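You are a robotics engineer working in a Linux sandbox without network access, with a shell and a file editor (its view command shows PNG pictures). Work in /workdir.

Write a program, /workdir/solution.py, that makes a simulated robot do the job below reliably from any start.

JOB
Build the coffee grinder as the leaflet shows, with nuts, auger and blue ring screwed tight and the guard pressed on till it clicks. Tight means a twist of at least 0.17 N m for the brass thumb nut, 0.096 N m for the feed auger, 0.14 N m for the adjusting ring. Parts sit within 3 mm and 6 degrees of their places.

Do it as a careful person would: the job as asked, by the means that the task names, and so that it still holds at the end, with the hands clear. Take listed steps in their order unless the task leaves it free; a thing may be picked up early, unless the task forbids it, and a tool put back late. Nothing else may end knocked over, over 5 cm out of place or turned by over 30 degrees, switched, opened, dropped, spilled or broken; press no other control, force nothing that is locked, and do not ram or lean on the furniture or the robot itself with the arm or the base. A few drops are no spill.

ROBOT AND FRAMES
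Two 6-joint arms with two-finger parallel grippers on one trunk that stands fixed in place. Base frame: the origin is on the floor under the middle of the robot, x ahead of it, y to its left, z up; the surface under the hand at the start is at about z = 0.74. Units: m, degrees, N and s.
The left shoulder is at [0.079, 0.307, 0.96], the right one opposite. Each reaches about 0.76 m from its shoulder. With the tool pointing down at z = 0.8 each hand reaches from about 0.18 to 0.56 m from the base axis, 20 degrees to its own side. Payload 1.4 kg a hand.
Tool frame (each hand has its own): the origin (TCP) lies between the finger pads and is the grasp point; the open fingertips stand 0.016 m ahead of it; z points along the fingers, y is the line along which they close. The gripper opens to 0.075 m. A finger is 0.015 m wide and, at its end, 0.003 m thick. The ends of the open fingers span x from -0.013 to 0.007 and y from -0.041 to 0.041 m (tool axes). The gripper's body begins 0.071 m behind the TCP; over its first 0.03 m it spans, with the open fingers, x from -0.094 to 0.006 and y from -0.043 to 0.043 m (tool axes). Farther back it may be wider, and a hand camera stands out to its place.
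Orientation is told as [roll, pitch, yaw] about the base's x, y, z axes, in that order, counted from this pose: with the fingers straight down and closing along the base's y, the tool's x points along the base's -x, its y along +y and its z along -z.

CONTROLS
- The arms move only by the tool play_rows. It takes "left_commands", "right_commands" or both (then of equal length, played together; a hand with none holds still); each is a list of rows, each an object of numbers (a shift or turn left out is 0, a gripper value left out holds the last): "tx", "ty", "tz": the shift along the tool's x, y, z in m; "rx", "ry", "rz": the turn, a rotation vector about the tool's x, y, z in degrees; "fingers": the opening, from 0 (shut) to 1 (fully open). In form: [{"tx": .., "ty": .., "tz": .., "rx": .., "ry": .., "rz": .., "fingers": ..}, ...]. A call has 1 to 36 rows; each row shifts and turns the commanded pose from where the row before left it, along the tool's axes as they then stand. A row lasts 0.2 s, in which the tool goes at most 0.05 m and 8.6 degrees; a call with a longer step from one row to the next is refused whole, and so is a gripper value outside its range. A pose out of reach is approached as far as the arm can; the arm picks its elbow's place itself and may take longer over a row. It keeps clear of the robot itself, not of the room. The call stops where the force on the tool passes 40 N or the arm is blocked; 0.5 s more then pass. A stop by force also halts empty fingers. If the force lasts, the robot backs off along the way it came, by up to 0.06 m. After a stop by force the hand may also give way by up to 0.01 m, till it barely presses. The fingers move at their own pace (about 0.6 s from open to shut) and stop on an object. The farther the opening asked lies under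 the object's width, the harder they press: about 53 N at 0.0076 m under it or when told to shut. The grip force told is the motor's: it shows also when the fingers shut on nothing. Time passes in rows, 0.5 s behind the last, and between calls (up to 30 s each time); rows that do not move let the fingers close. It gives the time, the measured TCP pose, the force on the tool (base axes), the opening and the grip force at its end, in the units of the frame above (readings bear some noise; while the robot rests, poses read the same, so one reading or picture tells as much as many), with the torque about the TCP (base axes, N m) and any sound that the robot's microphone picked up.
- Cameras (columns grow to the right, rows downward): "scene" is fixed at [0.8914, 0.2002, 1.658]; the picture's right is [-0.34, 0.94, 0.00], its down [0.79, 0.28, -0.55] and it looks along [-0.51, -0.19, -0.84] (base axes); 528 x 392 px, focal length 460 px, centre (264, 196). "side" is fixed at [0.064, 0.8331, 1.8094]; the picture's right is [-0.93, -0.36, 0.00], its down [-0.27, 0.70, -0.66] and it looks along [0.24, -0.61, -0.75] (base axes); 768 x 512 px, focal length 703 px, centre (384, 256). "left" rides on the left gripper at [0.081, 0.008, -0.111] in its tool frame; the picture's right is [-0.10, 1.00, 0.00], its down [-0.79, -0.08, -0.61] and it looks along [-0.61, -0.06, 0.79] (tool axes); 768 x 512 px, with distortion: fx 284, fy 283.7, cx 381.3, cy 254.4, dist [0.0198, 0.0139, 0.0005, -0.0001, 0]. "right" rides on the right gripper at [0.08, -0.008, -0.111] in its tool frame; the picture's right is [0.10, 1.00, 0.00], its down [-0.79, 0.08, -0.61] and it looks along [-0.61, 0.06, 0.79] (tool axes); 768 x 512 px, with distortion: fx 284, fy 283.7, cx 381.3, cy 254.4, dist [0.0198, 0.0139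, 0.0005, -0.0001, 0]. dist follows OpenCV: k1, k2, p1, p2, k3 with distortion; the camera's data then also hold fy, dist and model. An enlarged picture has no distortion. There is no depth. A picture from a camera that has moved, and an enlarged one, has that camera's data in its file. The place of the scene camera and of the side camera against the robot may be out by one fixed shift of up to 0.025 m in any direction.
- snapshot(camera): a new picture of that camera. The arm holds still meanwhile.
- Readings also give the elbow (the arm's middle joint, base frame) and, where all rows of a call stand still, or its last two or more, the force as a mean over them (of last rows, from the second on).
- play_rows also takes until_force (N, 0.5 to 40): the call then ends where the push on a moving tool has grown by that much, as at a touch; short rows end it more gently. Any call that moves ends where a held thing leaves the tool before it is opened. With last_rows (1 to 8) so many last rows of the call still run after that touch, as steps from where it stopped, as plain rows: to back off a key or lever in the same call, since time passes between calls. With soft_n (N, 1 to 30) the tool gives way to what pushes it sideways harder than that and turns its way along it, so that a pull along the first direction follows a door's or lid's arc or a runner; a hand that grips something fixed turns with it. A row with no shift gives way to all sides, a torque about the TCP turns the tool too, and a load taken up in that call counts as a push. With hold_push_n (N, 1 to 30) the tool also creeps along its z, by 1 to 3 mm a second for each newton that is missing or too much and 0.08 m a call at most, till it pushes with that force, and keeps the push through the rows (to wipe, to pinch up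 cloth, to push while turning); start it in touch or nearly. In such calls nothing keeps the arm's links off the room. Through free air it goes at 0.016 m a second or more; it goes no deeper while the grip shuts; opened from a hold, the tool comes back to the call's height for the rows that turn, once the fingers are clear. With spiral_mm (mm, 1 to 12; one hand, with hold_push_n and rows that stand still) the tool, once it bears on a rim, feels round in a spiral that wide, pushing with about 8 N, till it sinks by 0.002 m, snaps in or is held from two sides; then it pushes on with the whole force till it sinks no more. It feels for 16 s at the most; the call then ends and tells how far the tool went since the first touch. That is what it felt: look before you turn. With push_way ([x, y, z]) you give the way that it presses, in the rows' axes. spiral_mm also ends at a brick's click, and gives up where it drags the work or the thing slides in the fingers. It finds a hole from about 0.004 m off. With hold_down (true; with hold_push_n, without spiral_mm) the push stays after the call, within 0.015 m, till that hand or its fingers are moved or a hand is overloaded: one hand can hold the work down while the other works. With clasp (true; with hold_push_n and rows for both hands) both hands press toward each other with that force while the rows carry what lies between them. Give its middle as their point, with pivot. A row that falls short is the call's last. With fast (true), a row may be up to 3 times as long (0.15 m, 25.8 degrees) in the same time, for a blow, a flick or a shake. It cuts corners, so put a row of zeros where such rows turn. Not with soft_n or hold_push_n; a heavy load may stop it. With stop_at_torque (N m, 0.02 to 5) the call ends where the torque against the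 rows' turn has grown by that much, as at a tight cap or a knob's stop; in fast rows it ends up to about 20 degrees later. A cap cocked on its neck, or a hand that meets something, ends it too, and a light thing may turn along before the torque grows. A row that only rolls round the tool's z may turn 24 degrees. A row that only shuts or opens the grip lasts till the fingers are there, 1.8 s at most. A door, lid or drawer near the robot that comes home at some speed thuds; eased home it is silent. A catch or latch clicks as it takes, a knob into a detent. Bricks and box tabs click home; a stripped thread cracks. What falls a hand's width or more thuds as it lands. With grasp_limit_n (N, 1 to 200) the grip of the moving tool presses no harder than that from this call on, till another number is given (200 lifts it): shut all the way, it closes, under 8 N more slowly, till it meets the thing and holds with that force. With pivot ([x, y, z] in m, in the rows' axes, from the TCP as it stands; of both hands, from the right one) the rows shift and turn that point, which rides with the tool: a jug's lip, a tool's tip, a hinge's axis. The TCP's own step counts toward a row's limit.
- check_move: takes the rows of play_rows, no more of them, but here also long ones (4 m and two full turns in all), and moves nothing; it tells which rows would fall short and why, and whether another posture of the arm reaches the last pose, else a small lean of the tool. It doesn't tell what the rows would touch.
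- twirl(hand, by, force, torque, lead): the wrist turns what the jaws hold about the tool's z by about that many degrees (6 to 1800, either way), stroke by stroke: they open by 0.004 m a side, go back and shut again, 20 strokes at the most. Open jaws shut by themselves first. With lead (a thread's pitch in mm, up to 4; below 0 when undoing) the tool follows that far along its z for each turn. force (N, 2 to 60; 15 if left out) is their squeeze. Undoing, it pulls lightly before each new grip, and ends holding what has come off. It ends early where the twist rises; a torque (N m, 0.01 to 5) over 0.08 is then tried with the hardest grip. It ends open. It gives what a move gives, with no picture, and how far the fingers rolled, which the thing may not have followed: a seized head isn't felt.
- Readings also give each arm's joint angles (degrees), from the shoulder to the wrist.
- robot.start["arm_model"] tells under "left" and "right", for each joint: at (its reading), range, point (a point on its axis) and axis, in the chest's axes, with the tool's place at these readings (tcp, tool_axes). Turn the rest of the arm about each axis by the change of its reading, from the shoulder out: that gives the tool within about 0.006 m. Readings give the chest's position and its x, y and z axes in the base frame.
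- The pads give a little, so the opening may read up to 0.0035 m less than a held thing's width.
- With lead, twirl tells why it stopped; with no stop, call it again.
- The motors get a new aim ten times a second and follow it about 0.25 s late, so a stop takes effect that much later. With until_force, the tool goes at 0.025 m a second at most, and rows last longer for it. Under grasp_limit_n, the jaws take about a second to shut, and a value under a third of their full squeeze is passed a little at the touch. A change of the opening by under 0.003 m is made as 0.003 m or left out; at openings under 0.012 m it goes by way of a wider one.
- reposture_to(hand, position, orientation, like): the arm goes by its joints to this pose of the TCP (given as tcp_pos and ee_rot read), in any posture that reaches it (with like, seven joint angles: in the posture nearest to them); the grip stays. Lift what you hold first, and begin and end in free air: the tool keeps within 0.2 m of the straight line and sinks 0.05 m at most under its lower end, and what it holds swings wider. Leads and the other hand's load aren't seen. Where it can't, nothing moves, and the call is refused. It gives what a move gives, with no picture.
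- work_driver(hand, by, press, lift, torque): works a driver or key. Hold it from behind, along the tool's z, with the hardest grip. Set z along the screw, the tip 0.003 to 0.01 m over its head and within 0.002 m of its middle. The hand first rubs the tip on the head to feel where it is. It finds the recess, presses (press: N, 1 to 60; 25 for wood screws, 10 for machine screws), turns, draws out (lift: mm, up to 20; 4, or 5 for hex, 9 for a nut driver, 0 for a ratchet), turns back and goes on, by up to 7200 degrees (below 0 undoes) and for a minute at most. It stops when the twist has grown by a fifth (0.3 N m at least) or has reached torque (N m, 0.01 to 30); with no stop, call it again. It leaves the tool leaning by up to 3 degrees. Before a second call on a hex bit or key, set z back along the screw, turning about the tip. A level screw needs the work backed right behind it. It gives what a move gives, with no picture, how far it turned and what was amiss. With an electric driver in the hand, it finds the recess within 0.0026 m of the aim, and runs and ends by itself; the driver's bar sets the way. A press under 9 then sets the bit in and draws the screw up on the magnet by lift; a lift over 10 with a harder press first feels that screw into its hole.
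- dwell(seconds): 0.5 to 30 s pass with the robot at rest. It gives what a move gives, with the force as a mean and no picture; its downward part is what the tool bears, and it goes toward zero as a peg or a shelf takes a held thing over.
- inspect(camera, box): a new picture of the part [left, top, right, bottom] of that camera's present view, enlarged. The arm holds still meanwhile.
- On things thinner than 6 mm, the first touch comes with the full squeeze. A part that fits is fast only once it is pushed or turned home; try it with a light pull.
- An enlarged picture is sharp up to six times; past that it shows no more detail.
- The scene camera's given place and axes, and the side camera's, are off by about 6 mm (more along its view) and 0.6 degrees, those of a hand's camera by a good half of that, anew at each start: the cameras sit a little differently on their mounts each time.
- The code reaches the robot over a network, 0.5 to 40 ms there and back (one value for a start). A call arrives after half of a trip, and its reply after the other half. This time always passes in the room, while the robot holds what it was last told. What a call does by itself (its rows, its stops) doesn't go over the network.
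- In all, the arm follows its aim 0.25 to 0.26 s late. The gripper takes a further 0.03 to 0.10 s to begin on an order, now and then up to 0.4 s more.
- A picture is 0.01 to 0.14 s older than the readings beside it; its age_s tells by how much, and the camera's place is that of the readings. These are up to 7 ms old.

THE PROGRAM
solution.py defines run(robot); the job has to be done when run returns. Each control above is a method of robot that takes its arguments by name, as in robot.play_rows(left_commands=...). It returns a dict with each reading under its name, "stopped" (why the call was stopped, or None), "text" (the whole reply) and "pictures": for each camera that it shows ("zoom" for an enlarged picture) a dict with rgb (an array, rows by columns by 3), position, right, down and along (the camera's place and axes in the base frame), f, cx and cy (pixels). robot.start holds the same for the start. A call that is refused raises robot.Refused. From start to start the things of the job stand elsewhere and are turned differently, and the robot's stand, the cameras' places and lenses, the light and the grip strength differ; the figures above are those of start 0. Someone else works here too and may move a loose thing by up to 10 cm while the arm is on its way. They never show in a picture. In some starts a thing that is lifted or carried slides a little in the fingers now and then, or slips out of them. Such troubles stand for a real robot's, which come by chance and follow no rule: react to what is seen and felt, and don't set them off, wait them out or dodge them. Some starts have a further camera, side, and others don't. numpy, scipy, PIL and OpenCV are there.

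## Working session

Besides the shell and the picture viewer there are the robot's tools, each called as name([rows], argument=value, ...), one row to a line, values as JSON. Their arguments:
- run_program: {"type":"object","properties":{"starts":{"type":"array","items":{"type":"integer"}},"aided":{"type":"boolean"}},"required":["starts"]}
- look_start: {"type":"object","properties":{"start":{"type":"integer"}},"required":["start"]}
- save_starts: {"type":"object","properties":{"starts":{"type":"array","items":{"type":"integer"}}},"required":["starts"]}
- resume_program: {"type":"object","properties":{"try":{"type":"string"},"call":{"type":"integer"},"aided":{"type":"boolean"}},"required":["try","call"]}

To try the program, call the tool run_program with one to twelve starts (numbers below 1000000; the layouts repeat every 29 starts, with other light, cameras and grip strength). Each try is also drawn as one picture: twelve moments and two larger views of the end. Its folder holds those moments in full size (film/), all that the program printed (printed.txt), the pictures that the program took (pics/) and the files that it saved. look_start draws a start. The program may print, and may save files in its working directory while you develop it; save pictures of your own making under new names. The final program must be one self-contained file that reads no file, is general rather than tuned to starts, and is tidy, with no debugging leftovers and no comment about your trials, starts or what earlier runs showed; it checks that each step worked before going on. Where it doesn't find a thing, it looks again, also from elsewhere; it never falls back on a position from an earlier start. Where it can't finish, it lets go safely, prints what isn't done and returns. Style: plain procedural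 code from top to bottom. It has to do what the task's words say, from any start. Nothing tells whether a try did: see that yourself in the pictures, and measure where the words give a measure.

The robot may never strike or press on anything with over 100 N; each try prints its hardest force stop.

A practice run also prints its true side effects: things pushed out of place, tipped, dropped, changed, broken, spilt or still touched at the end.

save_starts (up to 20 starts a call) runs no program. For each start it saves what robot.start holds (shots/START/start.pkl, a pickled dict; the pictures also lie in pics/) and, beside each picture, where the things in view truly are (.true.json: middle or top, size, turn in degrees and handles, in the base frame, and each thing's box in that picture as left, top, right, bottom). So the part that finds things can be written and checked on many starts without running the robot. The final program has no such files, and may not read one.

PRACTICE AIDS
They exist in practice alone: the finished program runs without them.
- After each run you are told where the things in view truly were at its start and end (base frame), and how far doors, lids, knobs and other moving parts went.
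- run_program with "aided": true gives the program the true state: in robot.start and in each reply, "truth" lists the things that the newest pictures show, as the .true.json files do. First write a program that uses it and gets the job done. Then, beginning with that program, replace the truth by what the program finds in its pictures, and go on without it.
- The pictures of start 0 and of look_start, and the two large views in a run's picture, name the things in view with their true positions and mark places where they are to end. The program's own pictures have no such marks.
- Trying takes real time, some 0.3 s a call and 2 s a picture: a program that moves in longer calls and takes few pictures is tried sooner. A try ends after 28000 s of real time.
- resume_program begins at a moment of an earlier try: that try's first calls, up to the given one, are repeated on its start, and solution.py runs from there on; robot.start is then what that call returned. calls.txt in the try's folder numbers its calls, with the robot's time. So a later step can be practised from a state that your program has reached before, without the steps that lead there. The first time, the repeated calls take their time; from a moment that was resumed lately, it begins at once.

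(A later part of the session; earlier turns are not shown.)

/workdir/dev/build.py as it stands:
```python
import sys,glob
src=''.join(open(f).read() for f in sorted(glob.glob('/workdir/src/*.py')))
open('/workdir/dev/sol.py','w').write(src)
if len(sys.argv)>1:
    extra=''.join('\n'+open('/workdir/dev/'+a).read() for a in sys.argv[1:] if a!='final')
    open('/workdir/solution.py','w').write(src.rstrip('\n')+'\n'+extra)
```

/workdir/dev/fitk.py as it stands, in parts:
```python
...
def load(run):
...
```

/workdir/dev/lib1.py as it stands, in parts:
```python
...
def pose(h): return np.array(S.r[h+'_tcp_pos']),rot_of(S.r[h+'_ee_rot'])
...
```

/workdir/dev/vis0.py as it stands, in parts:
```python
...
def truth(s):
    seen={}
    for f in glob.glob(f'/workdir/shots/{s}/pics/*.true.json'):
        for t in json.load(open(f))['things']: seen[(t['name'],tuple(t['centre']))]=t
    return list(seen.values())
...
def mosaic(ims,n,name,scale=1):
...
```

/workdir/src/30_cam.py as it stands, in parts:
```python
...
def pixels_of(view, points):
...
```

run_program(starts=[0,8,23,26,20,13])

```text
start 0: the program ran to its end; ended at 122 s after 144 calls; force stops 0; side effects: none; picture: runs/008_start0/film.png
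truly, at the start (base frame, m): grinder base middle [0.524, 0.005, 0.779], turned -103.0 degrees; drive gear middle [0.329, 0.128, 0.755], turned 47.0 degrees; grinding chamber middle [0.521, 0.24, 0.772], turned -90.0 degrees; felt washer middle [0.431, 0.18, 0.757], turned -90.0 degrees; paddle wheel middle [0.421, 0.26, 0.759], turned -90.0 degrees; cone burr middle [0.308, 0.252, 0.757], turned 65.0 degrees; short spring middle [0.307, -0.367, 0.755], turned -58.0 degrees; short spring middle [0.386, -0.335, 0.755], turned 170.0 degrees; short spring middle [0.576, -0.291, 0.755], turned -106.0 degrees; burr carrier middle [0.536, -0.2, 0.759], turned -90.0 degrees; ring burr middle [0.402, 0.374, 0.76], turned -159.0 degrees; hopper gasket middle [0.416, -0.29, 0.753], turned -90.0 degrees; brass thumb nut middle [0.336, -0.145, 0.755], turned 131.0 degrees; brass thumb nut middle [0.285, -0.42, 0.747], turned 51.0 degrees; feed auger middle [0.489, 0.429, 0.749], turned -169.0 degrees; adjusting ring middle [0.437, -0.216, 0.756], turned -179.0 degrees
truly, at the end (base frame, m): grinder base middle [0.524, 0.005, 0.779], turned -103.0 degrees; drive gear middle [0.329, 0.128, 0.755], turned 47.0 degrees; grinding chamber middle [0.521, 0.24, 0.772], turned -90.0 degrees; felt washer middle [0.431, 0.18, 0.757], turned -90.0 degrees; paddle wheel middle [0.421, 0.26, 0.759], turned -90.0 degrees; cone burr middle [0.308, 0.252, 0.757], turned 65.0 degrees; short spring middle [0.576, -0.291, 0.755], turned -106.0 degrees; burr carrier middle [0.536, -0.2, 0.759], turned -90.0 degrees; ring burr middle [0.402, 0.374, 0.76], turned -159.0 degrees; hopper gasket middle [0.416, -0.29, 0.753], turned -90.0 degrees; brass thumb nut middle [0.336, -0.145, 0.755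], turned 131.0 degrees; brass thumb nut middle [0.285, -0.42, 0.747], turned 51.0 degrees; feed auger middle [0.489, 0.429, 0.749], turned -169.0 degrees; adjusting ring middle [0.437, -0.216, 0.756], turned -179.0 degrees; finger guard middle [0.516, -0.356, 0.76], turned 46.0 degrees; grinder fittings board middle [0.441, -0.275, 0.747], turned -90.0 degrees
start 0

start 8: the program ran to its end; ended at 119 s after 70 calls; force stops 0; side effects: none; picture: runs/008_start8/film.png
truly, at the start (base frame, m): grinder base middle [0.452, 0.056, 0.779], turned -1.0 degrees; drive gear middle [0.364, 0.177, 0.756], turned -175.0 degrees; grinding chamber middle [0.532, 0.285, 0.772], turned -89.0 degrees; felt washer middle [0.442, 0.224, 0.757], turned -89.0 degrees; paddle wheel middle [0.431, 0.304, 0.759], turned -89.0 degrees; cone burr middle [0.36, 0.449, 0.757], turned 177.0 degrees; short spring middle [0.5, -0.336, 0.755], turned 178.0 degrees; short spring middle [0.343, -0.272, 0.755], turned 88.0 degrees; short spring middle [0.291, -0.235, 0.755], turned -77.0 degrees; burr carrier middle [0.541, -0.158, 0.759], turned -101.0 degrees; ring burr middle [0.404, 0.368, 0.76], turned 5.0 degrees; hopper gasket middle [0.406, -0.223, 0.753], turned -101.0 degrees; brass thumb nut middle [0.398, -0.341, 0.755], turned -140.0 degrees; brass thumb nut middle [0.287, -0.096, 0.747], turned -31.0 degrees; feed auger middle [0.291, 0.24, 0.749], turned -100.0 degrees; adjusting ring middle [0.439, -0.124, 0.756], turned -23.0 degrees
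truly, at the end (base frame, m): grinder base middle [0.452, 0.056, 0.779], turned -1.0 degrees; drive gear middle [0.364, 0.177, 0.756], turned -175.0 degrees; grinding chamber middle [0.532, 0.285, 0.772], turned -89.0 degrees; felt washer middle [0.442, 0.224, 0.757], turned -89.0 degrees; paddle wheel middle [0.431, 0.304, 0.759], turned -89.0 degrees; cone burr middle [0.36, 0.449, 0.757], turned 177.0 degrees; short spring middle [0.5, -0.336, 0.755], turned 178.0 degrees; short spring middle [0.343, -0.272, 0.755], turned 88.0 degrees; short spring middle [0.291, -0.235, 0.755], turned -77.0 degrees; burr carrier middle [0.541, -0.158, 0.759], turned -101.0 degrees; ring burr middle [0.404, 0.368, 0.76], turned 5.0 degrees; hopper gasket middle [0.406, -0.223, 0.753], turned -101.0 degrees; brass thumb nut middle [0.398, -0.341, 0.755], turned -140.0 degrees; brass thumb nut middle [0.287, -0.096, 0.747], turned -31.0 degrees; feed auger middle [0.291, 0.24, 0.749], turned -100.0 degrees; adjusting ring middle [0.439, -0.124, 0.756], turned -23.0 degrees
start 8
cal 1867 [ 0.25  1.04 -0.24 -0.66  1.74 -2.8 ] [ 4.23 -2.02 -7.51] [-0.1  -0.03  0.  ]
cal 1867 [-0.34  1.34 -0.5  -0.47 -0.9  -0.49] [-0.46  0.3   1.55] [-0.43 -0.49 -0.  ]
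doubt [0.12 0.24 0.53 0.46 0.1  0.26 0.51 0.73 1.43 0.08 0.06 0.25] 26.838507890701294

start 23: the program ran to its end; ended at 171 s after 87 calls; force stops 0; side effects: none; picture: runs/008_start23/film.png
truly, at the start (base frame, m): grinder base middle [0.434, 0.003, 0.779], turned -9.0 degrees; drive gear middle [0.346, 0.166, 0.757], turned 112.0 degrees; grinding chamber middle [0.542, 0.232, 0.772], turned -111.0 degrees; felt washer middle [0.431, 0.18, 0.757], turned -90.0 degrees; paddle wheel middle [0.421, 0.26, 0.759], turned -90.0 degrees; cone burr middle [0.424, 0.391, 0.757], turned -175.0 degrees; short spring middle [0.285, -0.308, 0.747], turned 57.0 degrees; short spring middle [0.383, -0.205, 0.755], turned 48.0 degrees; short spring middle [0.426, -0.42, 0.755], turned 61.0 degrees; burr carrier middle [0.512, -0.202, 0.759], turned -83.0 degrees; ring burr middle [0.487, 0.364, 0.76], turned 98.0 degrees; hopper gasket middle [0.443, -0.284, 0.753], turned -175.0 degrees; brass thumb nut middle [0.362, -0.17, 0.755], turned -119.0 degrees; brass thumb nut middle [0.337, -0.271, 0.755], turned -123.0 degrees; feed auger middle [0.286, 0.24, 0.751], turned 163.0 degrees; adjusting ring middle [0.434, -0.213, 0.756], turned -85.0 degrees
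truly, at the end (base frame, m): grinder base middle [0.434, 0.003, 0.779], turned -9.0 degrees; drive gear middle [0.346, 0.166, 0.757], turned 111.0 degrees; grinding chamber middle [0.509, 0.272, 0.772], turned -107.0 degrees; felt washer middle [0.431, 0.18, 0.757], turned -90.0 degrees; paddle wheel middle [0.421, 0.26, 0.759], turned -90.0 degrees; cone burr middle [0.424, 0.391, 0.757], turned -175.0 degrees; short spring middle [0.285, -0.308, 0.747], turned 57.0 degrees; short spring middle [0.383, -0.205, 0.755], turned 48.0 degrees; short spring middle [0.426, -0.42, 0.755], turned 61.0 degrees; burr carrier middle [0.512, -0.202, 0.759], turned -83.0 degrees; ring burr middle [0.487, 0.364, 0.76], turned 97.0 degrees; hopper gasket middle [0.443, -0.284, 0.753], turned -175.0 degrees; brass thumb nut middle [0.362, -0.17, 0.755], turned -119.0 degrees; brass thumb nut middle [0.337, -0.271, 0.755], turned -123.0 degrees; feed auger middle [0.286, 0.24, 0.751], turned 163.0 degrees; adjusting ring middle [0.434, -0.213, 0.756], turned -85.0 degrees
start 23
cal 1473 [ 0.39  0.91 -0.    1.95  1.14 -2.58] [6.24 0.6  0.52] [ 0.01 -0.   -0.02]
cal 1473 [-0.17  0.98 -0.09  2.58 -0.51 -0.34] [ 1.06  1.83 -7.21] [-0.14 -0.17 -0.01]
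doubt [0.11 0.2  0.45 0.41 0.1  0.26 0.41 0.71 1.33 0.08 0.07 0.25] 25.990092992782593
grinder base 6
drive gear 6
grinding chamber 6

start 26: the program ran to its end; ended at 221 s after 101 calls; force stops 0; side effects: none; picture: runs/008_start26/film.png
truly, at the start (base frame, m): grinder base middle [0.443, -0.005, 0.779], turned -165.0 degrees; drive gear middle [0.331, 0.163, 0.757], turned 61.0 degrees; grinding chamber middle [0.535, 0.259, 0.772], turned -5.0 degrees; felt washer middle [0.423, 0.194, 0.757], turned -93.0 degrees; paddle wheel middle [0.417, 0.274, 0.759], turned -93.0 degrees; cone burr middle [0.291, 0.411, 0.755], turned -12.0 degrees; short spring middle [0.333, -0.221, 0.755], turned 48.0 degrees; short spring middle [0.355, -0.315, 0.755], turned -104.0 degrees; short spring middle [0.372, -0.388, 0.755], turned -62.0 degrees; burr carrier middle [0.536, -0.2, 0.759], turned -90.0 degrees; ring burr middle [0.483, 0.376, 0.76], turned 83.0 degrees; hopper gasket middle [0.416, -0.29, 0.753], turned -90.0 degrees; brass thumb nut middle [0.331, -0.175, 0.755], turned -90.0 degrees; brass thumb nut middle [0.528, -0.39, 0.755], turned -149.0 degrees; feed auger middle [0.384, 0.4, 0.759], turned -139.0 degrees; adjusting ring middle [0.402, -0.173, 0.756], turned -117.0 degrees
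truly, at the end (base frame, m): grinder base middle [0.443, -0.005, 0.779], turned -165.0 degrees; drive gear middle [0.331, 0.163, 0.757], turned 61.0 degrees; grinding chamber middle [0.535, 0.259, 0.772], turned -5.0 degrees; felt washer middle [0.423, 0.194, 0.757], turned -93.0 degrees; paddle wheel middle [0.417, 0.274, 0.759], turned -93.0 degrees; cone burr middle [0.291, 0.411, 0.755], turned -12.0 degrees; short spring middle [0.333, -0.221, 0.755], turned 48.0 degrees; short spring middle [0.355, -0.315, 0.755], turned -104.0 degrees; short spring middle [0.372, -0.388, 0.755], turned -62.0 degrees; burr carrier middle [0.536, -0.2, 0.759], turned -90.0 degrees; ring burr middle [0.483, 0.376, 0.76], turned 83.0 degrees; hopper gasket middle [0.416, -0.29, 0.753], turned -90.0 degrees; brass thumb nut middle [0.331, -0.175, 0.755], turned -90.0 degrees; brass thumb nut middle [0.528, -0.39, 0.755], turned -149.0 degrees; feed auger middle [0.384, 0.4, 0.759], turned -139.0 degrees; adjusting ring middle [0.402, -0.173, 0.756], turned -117.0 degrees
start 26
cal 1401 [-0.47  1.07 -0.22  3.8   1.49  1.36] [-1.07 -2.76 -3.53] [-0.02 -0.09  0.03]
cal 1401 [-0.39  0.65 -0.16  1.08 -4.66  1.29] [-0.74  2.92 -5.76] [-0.18 -0.31 -0.03]
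doubt [0.12 0.24 0.55 0.51 0.1  0.27 0.52 0.63 1.62 0.08 0.07 0.25] 26.232696533203125
felt washer 6
paddle wheel 6
cone burr 6
ring burr 6
feed auger 6

start 20: the program ran to its end; ended at 194 s after 88 calls; force stops 0; side effects: none; picture: runs/008_start20/film.png
truly, at the start (base frame, m): grinder base middle [0.515, 0.063, 0.779], turned -18.0 degrees; drive gear middle [0.312, 0.228, 0.757], turned 125.0 degrees; grinding chamber middle [0.522, 0.29, 0.772], turned -90.0 degrees; felt washer middle [0.431, 0.23, 0.757], turned -90.0 degrees; paddle wheel middle [0.421, 0.31, 0.759], turned -90.0 degrees; cone burr middle [0.284, 0.383, 0.753], turned -138.0 degrees; short spring middle [0.554, -0.349, 0.755], turned 22.0 degrees; short spring middle [0.578, -0.283, 0.755], turned -8.0 degrees; short spring middle [0.298, -0.151, 0.755], turned -72.0 degrees; burr carrier middle [0.536, -0.15, 0.759], turned -90.0 degrees; ring burr middle [0.388, 0.379, 0.76], turned -177.0 degrees; hopper gasket middle [0.416, -0.24, 0.753], turned -90.0 degrees; brass thumb nut middle [0.523, -0.081, 0.749], turned 2.0 degrees; brass thumb nut middle [0.323, -0.353, 0.755], turned 44.0 degrees; feed auger middle [0.285, 0.459, 0.751], turned 31.0 degrees; adjusting ring middle [0.43, -0.121, 0.756], turned 101.0 degrees
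truly, at the end (base frame, m): grinder base middle [0.515, 0.063, 0.779], turned -18.0 degrees; drive gear middle [0.312, 0.228, 0.757], turned 125.0 degrees; grinding chamber middle [0.522, 0.29, 0.772], turned -90.0 degrees; felt washer middle [0.431, 0.23, 0.757], turned -90.0 degrees; paddle wheel middle [0.421, 0.31, 0.759], turned -90.0 degrees; cone burr middle [0.284, 0.383, 0.753], turned -138.0 degrees; short spring middle [0.554, -0.349, 0.755], turned 22.0 degrees; short spring middle [0.578, -0.283, 0.755], turned -8.0 degrees; short spring middle [0.298, -0.151, 0.755], turned -72.0 degrees; burr carrier middle [0.536, -0.15, 0.759], turned -90.0 degrees; ring burr middle [0.388, 0.379, 0.76], turned -177.0 degrees; hopper gasket middle [0.416, -0.24, 0.753], turned -90.0 degrees; brass thumb nut middle [0.523, -0.081, 0.749], turned 2.0 degrees; brass thumb nut middle [0.323, -0.353, 0.755], turned 44.0 degrees; feed auger middle [0.285, 0.459, 0.751], turned 31.0 degrees; adjusting ring middle [0.43, -0.121, 0.756], turned 101.0 degrees
start 20
cal 1861 [-0.34  0.81 -0.04  2.01  1.64 -0.04] [ 7.56 -2.36 -7.09] [-0.06  0.01  0.02]
cal 1861 [ 1.09  0.58 -0.23 -0.13  1.03 -1.73] [ 3.2  -2.57 -3.7 ] [-0.02 -0.23  0.03]
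doubt [0.11 0.24 0.52 0.45 0.09 0.27 0.51 0.71 1.45 0.07 0.06 0.25] 12.240357875823975
burr carrier 6
hopper gasket 6
adjusting ring 6
finger guard 6

start 13: the program ran to its end; ended at 197 s after 88 calls; force stops 0; side effects: none; picture: runs/008_start13/film.png
truly, at the start (base frame, m): grinder base middle [0.464, 0.116, 0.779], turned 178.0 degrees; drive gear middle [0.351, 0.294, 0.757], turned 159.0 degrees; grinding chamber middle [0.545, 0.432, 0.772], turned -173.0 degrees; felt washer middle [0.432, 0.34, 0.757], turned -89.0 degrees; paddle wheel middle [0.42, 0.419, 0.759], turned -89.0 degrees; cone burr middle [0.299, 0.471, 0.757], turned 168.0 degrees; short spring middle [0.353, -0.218, 0.755], turned 166.0 degrees; short spring middle [0.347, 0.024, 0.745], turned 179.0 degrees; short spring middle [0.366, -0.184, 0.755], turned 149.0 degrees; burr carrier middle [0.536, -0.05, 0.759], turned -90.0 degrees; ring burr middle [0.422, 0.514, 0.76], turned -89.0 degrees; hopper gasket middle [0.416, -0.14, 0.753], turned -90.0 degrees; brass thumb nut middle [0.285, -0.116, 0.752], turned 63.0 degrees; brass thumb nut middle [0.306, 0.019, 0.75], turned 163.0 degrees; feed auger middle [0.547, 0.521, 0.759], turned 175.0 degrees; adjusting ring middle [0.424, -0.023, 0.756], turned 75.0 degrees
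truly, at the end (base frame, m): grinder base middle [0.464, 0.116, 0.779], turned 178.0 degrees; drive gear middle [0.351, 0.294, 0.757], turned 159.0 degrees; grinding chamber middle [0.545, 0.432, 0.772], turned -173.0 degrees; felt washer middle [0.432, 0.34, 0.757], turned -89.0 degrees; paddle wheel middle [0.42, 0.419, 0.759], turned -89.0 degrees; cone burr middle [0.299, 0.471, 0.757], turned 168.0 degrees; short spring middle [0.353, -0.218, 0.755], turned 166.0 degrees; short spring middle [0.347, 0.024, 0.745], turned 179.0 degrees; short spring middle [0.366, -0.184, 0.755], turned 149.0 degrees; burr carrier middle [0.536, -0.05, 0.759], turned -90.0 degrees; ring burr middle [0.422, 0.514, 0.76], turned -89.0 degrees; hopper gasket middle [0.416, -0.14, 0.753], turned -90.0 degrees; brass thumb nut middle [0.285, -0.116, 0.752], turned 63.0 degrees; brass thumb nut middle [0.306, 0.019, 0.75], turned 163.0 degrees; feed auger middle [0.547, 0.521, 0.759], turned 175.0 degrees; adjusting ring middle [0.424, -0.023, 0.756], turned 75.0 degrees
start 13
cal 1708 [-0.7   1.1   0.33  2.09 -0.04  0.56] [ 2.9  -3.76 -5.96] [ 0.16 -0.19  0.03]
cal 1708 [ 0.49  0.81 -0.18  0.69 -0.41 -1.35] [ 3.27  0.55 -0.06] [-0.07 -0.31  0.  ]
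doubt [0.11 0.22 0.5  0.44 0.09 0.26 0.42 0.73 1.46 0.07 0.06 0.25] 24.2474946975708
short spring 6
short spring 6
brass thumb nut 6
brass thumb nut 6
```

```bash
cd /workdir
cat > dev/plot.py <<'EOF'
import numpy as np, cv2
COL=[(200,0,0),(0,140,0),(0,0,220),(200,120,0),(150,0,150),(0,150,150),(0,0,0)]
def plot(series,title='',w=400,h=260,dots=True):
    im=np.full((h,w,3),255,np.uint8)
    X=np.concatenate([s[0] for s in series]);Y=np.concatenate([s[1] for s in series])
    x0,x1,y0,y1=X.min(),X.max()+1e-9,Y.min(),Y.max()+1e-9
    f=lambda x,y:np.c_[40+(np.asarray(x)-x0)/(x1-x0)*(w-50),h-20-(np.asarray(y)-y0)/(y1-y0)*(h-40)].astype(np.int32)
    for y in np.linspace(y0,y1,5):
        p=f([x0,x1],[y,y]);cv2.polylines(im,[p],False,(225,225,225));cv2.putText(im,f'{y:.3g}',(0,int(p[0,1])+4),0,.35,(0,0,0))
    for x in np.linspace(x0,x1,5):
        p=f([x,x],[y0,y1]);cv2.polylines(im,[p],False,(225,225,225));cv2.putText(im,f'{x:.3g}',(int(p[0,0])-14,h-5),0,.35,(0,0,0))
    for s,c in zip(series,COL*5):
        p=f(s[0],s[1]);cv2.polylines(im,[p],False,c,1,cv2.LINE_AA)
        if dots:
            for q in p: cv2.circle(im,tuple(map(int,q)),2,c,-1)
    cv2.putText(im,title,(45,13),0,.45,(0,0,0));return im
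EOF
python3 - <<'EOF'
import sys; sys.path.insert(0,'/workdir/dev')
from vis0 import *; from plot import plot
r=pickle.load(open('runs/008_start0/fr.pkl','rb'))
A=np.degrees([x[0] for x in r]);Q=np.degrees([x[1] for x in r])
n=len(r)//2;ims=[]
for j in range(6):
    ims.append(plot([(A[o:o+51,j]-A[o,j],Q[o:o+51,j]-A[o,j]) for o in (0,n)],f'j{j+1} q vs cmd',480,330))
mosaic(ims,3,'a')
np.set_printoptions(precision=2)
for o in (0,n):
    print(Q[o])
    for k in range(o+51,o+n,2): print(A[k]-A[k-1],'err',A[k]-Q[k],'later',Q[k+1]-Q[k])
EOF
```

```text
[30.16 41.57 79.19 59.33 89.8   0.73]
[-1. -2.  2. -2. -2. -2.] err [-0.4  -0.95  0.28 -0.24 -0.4  -0.63] later [-0.05  0.03 -0.01  0.01 -0.01 -0.01]
[ 1.  2. -2.  2.  2.  2.] err [ 0.27  0.93 -0.83  0.47  0.34  0.58] later [ 0.   -0.01 -0.    0.01  0.   -0.  ]
[-1. -2.  2. -2. -2. -2.] err [-0.39 -1.    0.38 -0.54 -0.15 -0.69] later [ 0.   -0.    0.01  0.    0.04  0.  ]
[ 1.  2. -2.  2.  2.  2.] err [ 0.22  0.56 -0.22  0.02  0.28  0.22] later [-0.02 -0.01  0.   -0.04 -0.05 -0.01]
[-2. -4.  4. -4. -4. -4.] err [-0.41 -0.98  0.27 -0.31 -0.48 -0.5 ] later [ 0.   -0.    0.   -0.    0.01  0.04]
[ 2.  4. -4.  4.  4.  4.] err [ 0.21  0.96 -0.83  0.68  0.43  0.41] later [ 0.   -0.02  0.   -0.04 -0.04 -0.  ]
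[-1.5 -3.   3.  -3.  -3.  -3. ] err [-0.29 -0.89  0.22 -0.24 -0.3  -0.29] later [ 0.   -0.02  0.06 -0.04 -0.    0.  ]
[ 1.  2. -2.  2.  2.  2.] err [ 0.24  1.01 -0.99  0.65  0.41  0.47] later [ 0.02  0.   -0.01 -0.    0.   -0.05]
[-1. -2.  2. -2. -2. -2.] err [-0.36 -0.73 -0.11 -0.05 -0.6  -0.73] later [-0.01 -0.    0.01  0.    0.01  0.03]
[ 1.  2. -2.  2.  2.  2.] err [ 0.15  1.05 -1.22  0.81  0.3   0.44] later [-0.03 -0.04 -0.03  0.04  0.   -0.06]
[ 17.64  51.22  62.15  66.3   90.3  -52.17]
[-1. -2.  2. -2. -2. -2.] err [-0.37 -0.79  0.33 -0.29 -0.43 -0.61] later [-0.01  0.01  0.01 -0.01  0.   -0.01]
[ 1.  2. -2.  2.  2.  2.] err [ 0.32  0.72 -0.59  0.33  0.41  0.37] later [ 0.04  0.02  0.03 -0.01  0.   -0.07]
[-1. -2.  2. -2. -2. -2.] err [-0.26 -1.18  0.55 -0.45 -0.29 -0.56] later [-0.   -0.03  0.   -0.01  0.04  0.  ]
[ 1.  2. -2.  2.  2.  2.] err [ 0.44  0.63 -0.65  0.26  0.55  0.68] later [-0.   -0.03  0.03 -0.03 -0.04 -0.  ]
[-2. -4.  4. -4. -4. -4.] err [-0.3  -1.07  0.32 -0.24 -0.39 -0.53] later [0.02 0.02 0.01 0.01 0.05 0.01]
[ 2.  4. -4.  4.  4.  4.] err [ 0.2   0.89 -0.52  0.31  0.5   0.4 ] later [ 0.01 -0.    0.    0.   -0.01 -0.05]
[-1.5 -3.   3.  -3.  -3.  -3. ] err [-0.27 -1.07  0.43 -0.54 -0.38 -0.37] later [ 0.01 -0.01 -0.    0.01  0.01  0.  ]
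[ 1.  2. -2.  2.  2.  2.] err [ 0.36  0.83 -1.05  0.83  0.42  0.65] later [ 0.    0.01 -0.02  0.04 -0.    0.  ]
[-1. -2.  2. -2. -2. -2.] err [-0.34 -1.03  0.52 -0.5  -0.38 -0.44] later [-0.    0.04 -0.04  0.05  0.04  0.06]
[ 1.  2. -2.  2.  2.  2.] err [ 0.4   0.74 -0.77  0.54  0.33  0.67] later [ 0.03  0.04 -0.08  0.01 -0.01  0.02]
```

View /workdir/pics/a.png

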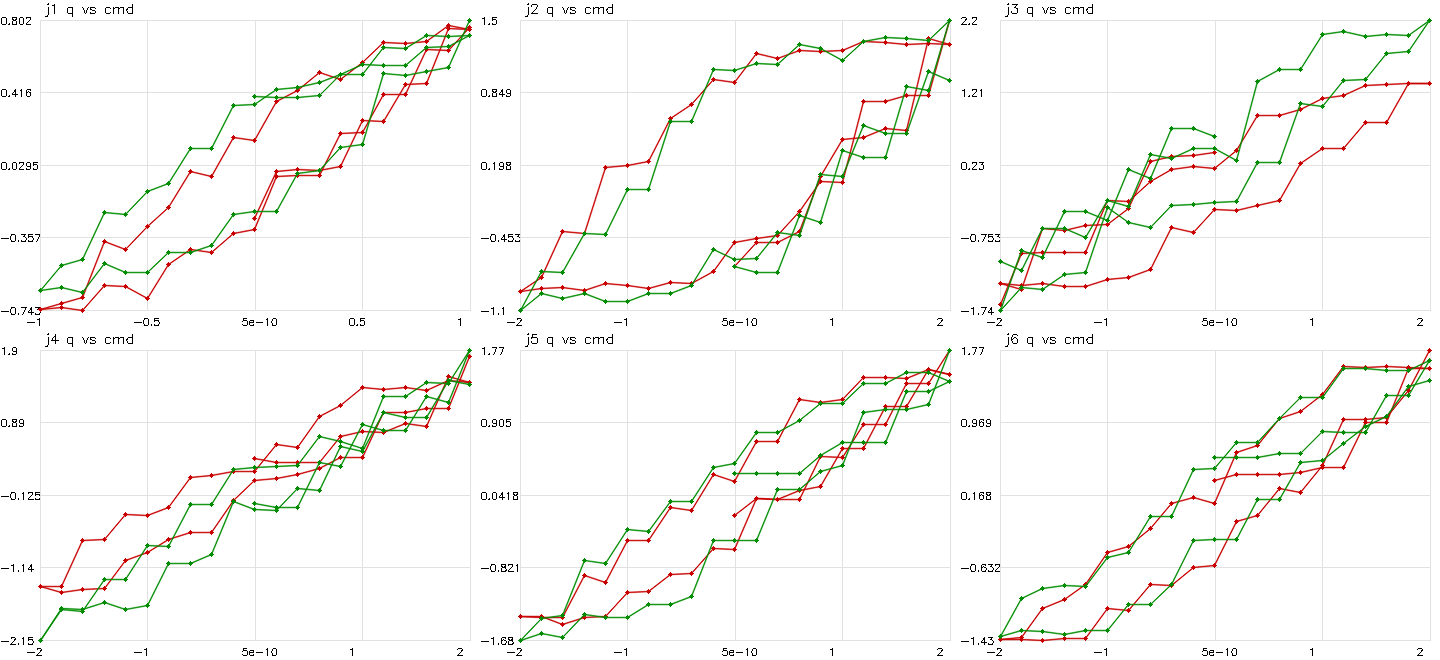

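```bash
cd /workdir; python3 - <<'EOF'
import sys; sys.path.insert(0,'/workdir/dev')
from vis0 import *
r=pickle.load(open('runs/008_start0/fr.pkl','rb'))
A=np.degrees([x[0] for x in r]);Q=np.degrees([x[1] for x in r])
np.set_printoptions(precision=2,floatmode='fixed',sign=' ')
for k in range(18,51): print(k,Q[k]-Q[k-1],A[k]-Q[k])
EOF
```

```text
18 [-0.09 -0.08  0.57 -0.43 -0.50 -0.30] [-0.23 -0.75  0.22 -0.15 -0.28 -0.32]
19 [-0.06  0.05 -0.07  0.04  0.01 -0.08] [-0.27 -1.00  0.49 -0.39 -0.48 -0.44]
20 [-0.21 -0.26  0.31 -0.39 -0.48 -0.57] [-0.16 -0.94  0.38 -0.20 -0.20 -0.07]
21 [ 0.02  0.02 -0.00  0.01  0.09  0.07] [-0.28 -1.17  0.58 -0.41 -0.49 -0.34]
22 [-0.21 -0.23  0.06 -0.06 -0.43 -0.07] [-0.17 -1.14  0.72 -0.55 -0.26 -0.47]
23 [ 0.03 -0.12  0.07 -0.03  0.03 -0.28] [-0.30 -1.21  0.86 -0.72 -0.50 -0.39]
24 [-0.19 -0.38  0.51 -0.42 -0.40 -0.19] [-0.20 -1.03  0.55 -0.51 -0.29 -0.40]
25 [-0.10 -0.04  0.20 -0.12  0.01 -0.07] [-0.20 -1.19  0.54 -0.59 -0.51 -0.53]
26 [-0.12 -0.01  0.00  0.01 -0.50 -0.35] [-0.18 -1.38  0.74 -0.80 -0.20 -0.38]
27 [ 0.04 -0.59  0.34 -0.35  0.09 -0.17] [-0.32 -0.99  0.60 -0.65 -0.49 -0.41]
28 [-0.30  0.01  0.01 -0.01 -0.50 -0.10] [-0.12 -1.20  0.79 -0.84 -0.19 -0.51]
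29 [-0.03 -0.41  0.52 -0.64  0.00 -0.32] [-0.19 -0.99  0.47 -0.40 -0.39 -0.39]
30 [-0.03 -0.13  0.01 -0.01  0.01 -0.02] [-0.26 -1.06  0.66 -0.60 -0.60 -0.57]
31 [ 0.01  0.03 -0.00 -0.09 -0.00  0.00] [-0.17 -0.89  0.46 -0.31 -0.39 -0.38]
32 [-0.01  0.01 -0.02  0.04 -0.10 -0.01] [-0.06 -0.69  0.27 -0.15 -0.09 -0.17]
33 [ 0.13 -0.02 -0.01  0.02  0.09  0.02] [-0.09 -0.47  0.09  0.03  0.01  0.01]
34 [-0.01  0.06 -0.14  0.40  0.01 -0.01] [ 0.02 -0.34  0.02 -0.16  0.21  0.22]
35 [-0.06 -0.02 -0.05  0.11  0.29  0.33] [ 0.18 -0.12 -0.13 -0.07  0.11  0.09]
36 [ 0.18 -0.03 -0.14  0.17  0.00 -0.01] [ 0.10  0.11 -0.19 -0.05  0.31  0.30]
37 [ 0.08  0.05 -0.09  0.10  0.21  0.29] [ 0.12  0.26 -0.30  0.05  0.30  0.22]
38 [-0.02 -0.01 -0.01  0.01  0.00 -0.01] [ 0.24  0.47 -0.49  0.24  0.50  0.43]
39 [ 0.10  0.11 -0.46  0.44  0.30  0.20] [ 0.24  0.55 -0.23  0.00  0.40  0.43]
40 [ 0.02  0.26 -0.25  0.28 -0.00  0.02] [ 0.31  0.50 -0.19 -0.08  0.60  0.61]
41 [ 0.28  0.03  0.02  0.02  0.61  0.49] [ 0.13  0.66 -0.41  0.10  0.20  0.33]
42 [ 0.01  0.03 -0.04  0.06 -0.01  0.07] [ 0.23  0.83 -0.57  0.24  0.41  0.46]
43 [-0.00  0.21 -0.16  0.09 -0.00  0.30] [ 0.33  0.82 -0.61  0.35  0.61  0.36]
44 [ 0.22  0.27 -0.27  0.15  0.50 -0.05] [ 0.20  0.75 -0.54  0.40  0.30  0.61]
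45 [ 0.00 -0.00  0.01  0.00 -0.00  0.30] [ 0.30  0.96 -0.75  0.60  0.51  0.50]
46 [ 0.20  0.73 -0.71  0.63  0.39  0.50] [ 0.20  0.43 -0.24  0.17  0.32  0.20]
47 [ 0.00  0.00  0.00  0.00  0.00  0.00] [ 0.30  0.63 -0.44  0.37  0.52  0.40]
48 [ 0.24  0.05 -0.00  0.05  0.49  0.03] [ 0.16  0.78 -0.64  0.52  0.23  0.57]
49 [-0.00  0.00 -0.00  0.00 -0.00  0.30] [ 0.26  0.98 -0.84  0.72  0.43  0.47]
50 [ 0.12  0.68 -0.70  0.73  0.40  0.44] [ 0.24  0.50 -0.34  0.19  0.23  0.23]
```

```bash
cd /workdir
cat > dev/logs.py <<'EOF'
import sys; sys.path.insert(0,'/workdir/dev')
from sol import *
from vis0 import mosaic,truth,pickle
np.set_printoptions(precision=2,suppress=True,linewidth=170)
def load(run,tag=None):
    D=pickle.load(open(f'/workdir/runs/{run}/log.pkl','rb'))
    arms={a['name']:Record(**a) for a in D['arms']};V=[]
    for d in D['log']:
        if 'rgb' not in d or (tag and d['tag']!=tag): continue
        v=Record(**d);v.rgb=cv2.imdecode(d['rgb'],1);v.arm=arms[d['name']];V.append(v)
    return V,arms
EOF
python3 - <<'EOF'
import sys; sys.path.insert(0,'/workdir/dev')
from logs import *
V,_=load('008_start23','grinder base')
mosaic([V[i].rgb for i in (0,1,6,7)],2,'a')
EOF
```

```text
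(no output)
```

View /workdir/pics/a.png

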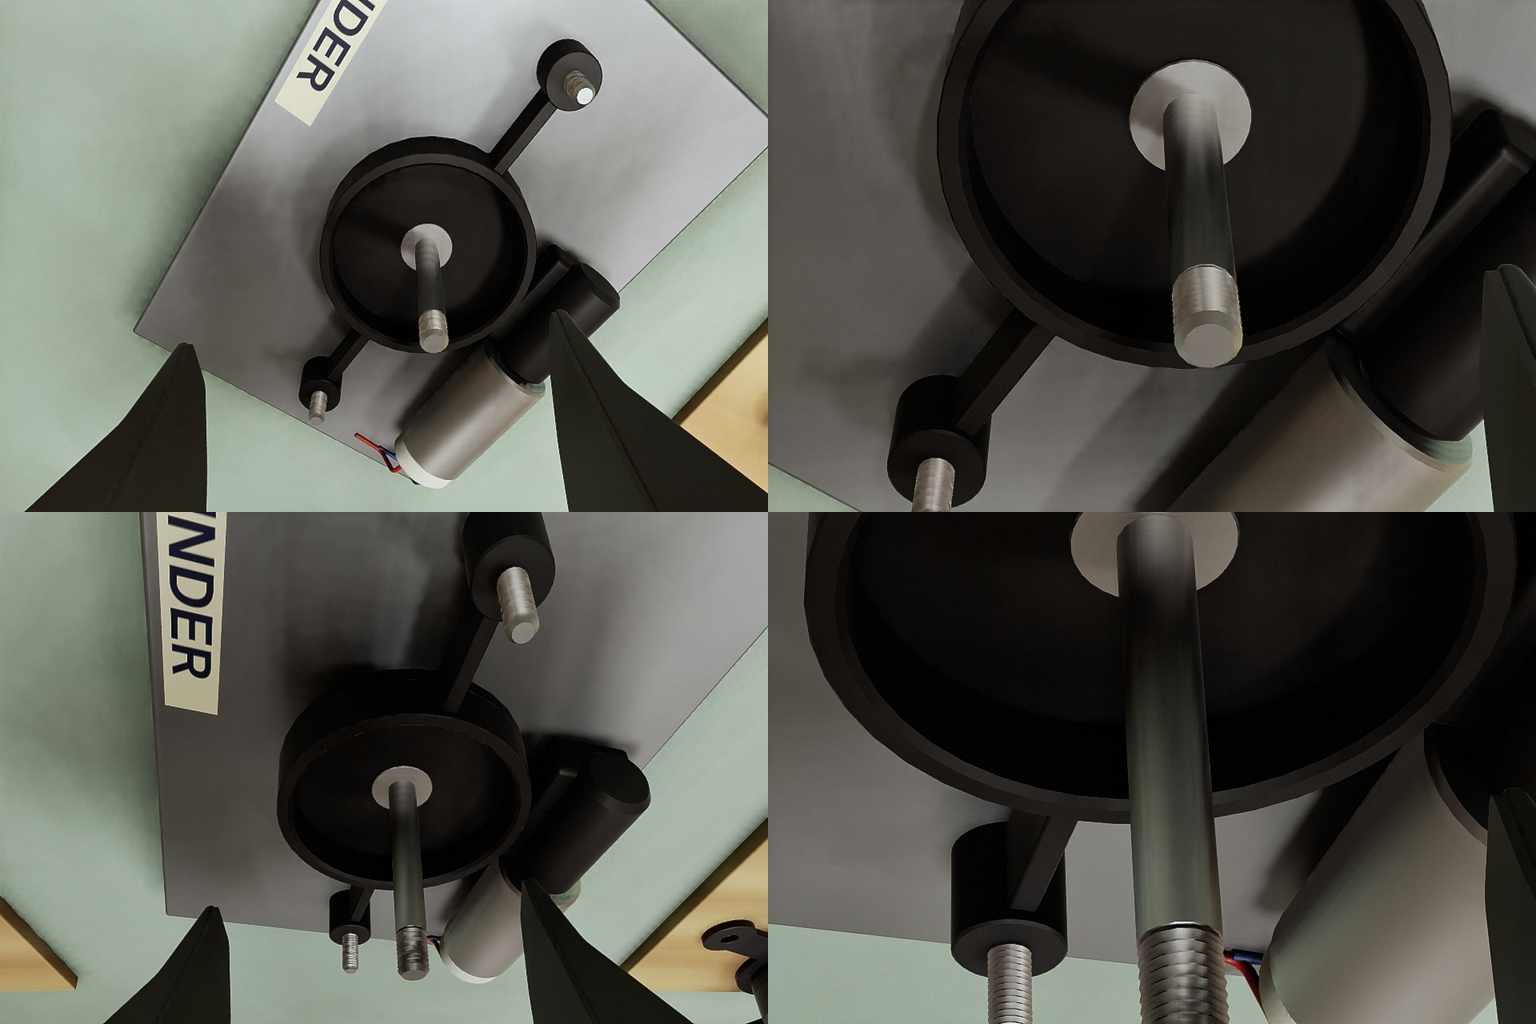

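```bash
cd /workdir; python3 - <<'EOF'
import sys; sys.path.insert(0,'/workdir/dev')
from logs import *
def crop(v,k=1.25):
    t=v.truth;c=np.array(t['centre']);r=max(t['size'])/2*k
    u=pixels_of(v,c);s=r*v.f/((c-v.pose[:3,3])@v.pose[:3,2])
    M=np.array([[s/190,0,u[0]-s],[0,s/190,u[1]-s]])
    return cv2.warpAffine(v.rgb,M,(380,380),flags=cv2.WARP_INVERSE_MAP|cv2.INTER_CUBIC)[::-1,::-1]
ims=[]
for run,n in (('23','drive gear'),('26','felt washer'),('26','paddle wheel'),('26','cone burr'),('26','ring burr'),('26','feed auger')):
    V,_=load('008_start'+run,n);ims+=[crop(V[0]),crop(V[3])]
mosaic(ims,4,'a')
ims=[]
for run,n,k in (('20','burr carrier',0),('20','hopper gasket',0),('20','adjusting ring',0),('20','finger guard',0),('13','short spring',0),('13','brass thumb nut',0)):
    V,_=load('008_start'+run,n);ims+=[crop(V[k]),crop(V[k+3] if run=='20' else V[k+9])]
mosaic(ims,4,'b')
EOF
```

```text
(no output)
```

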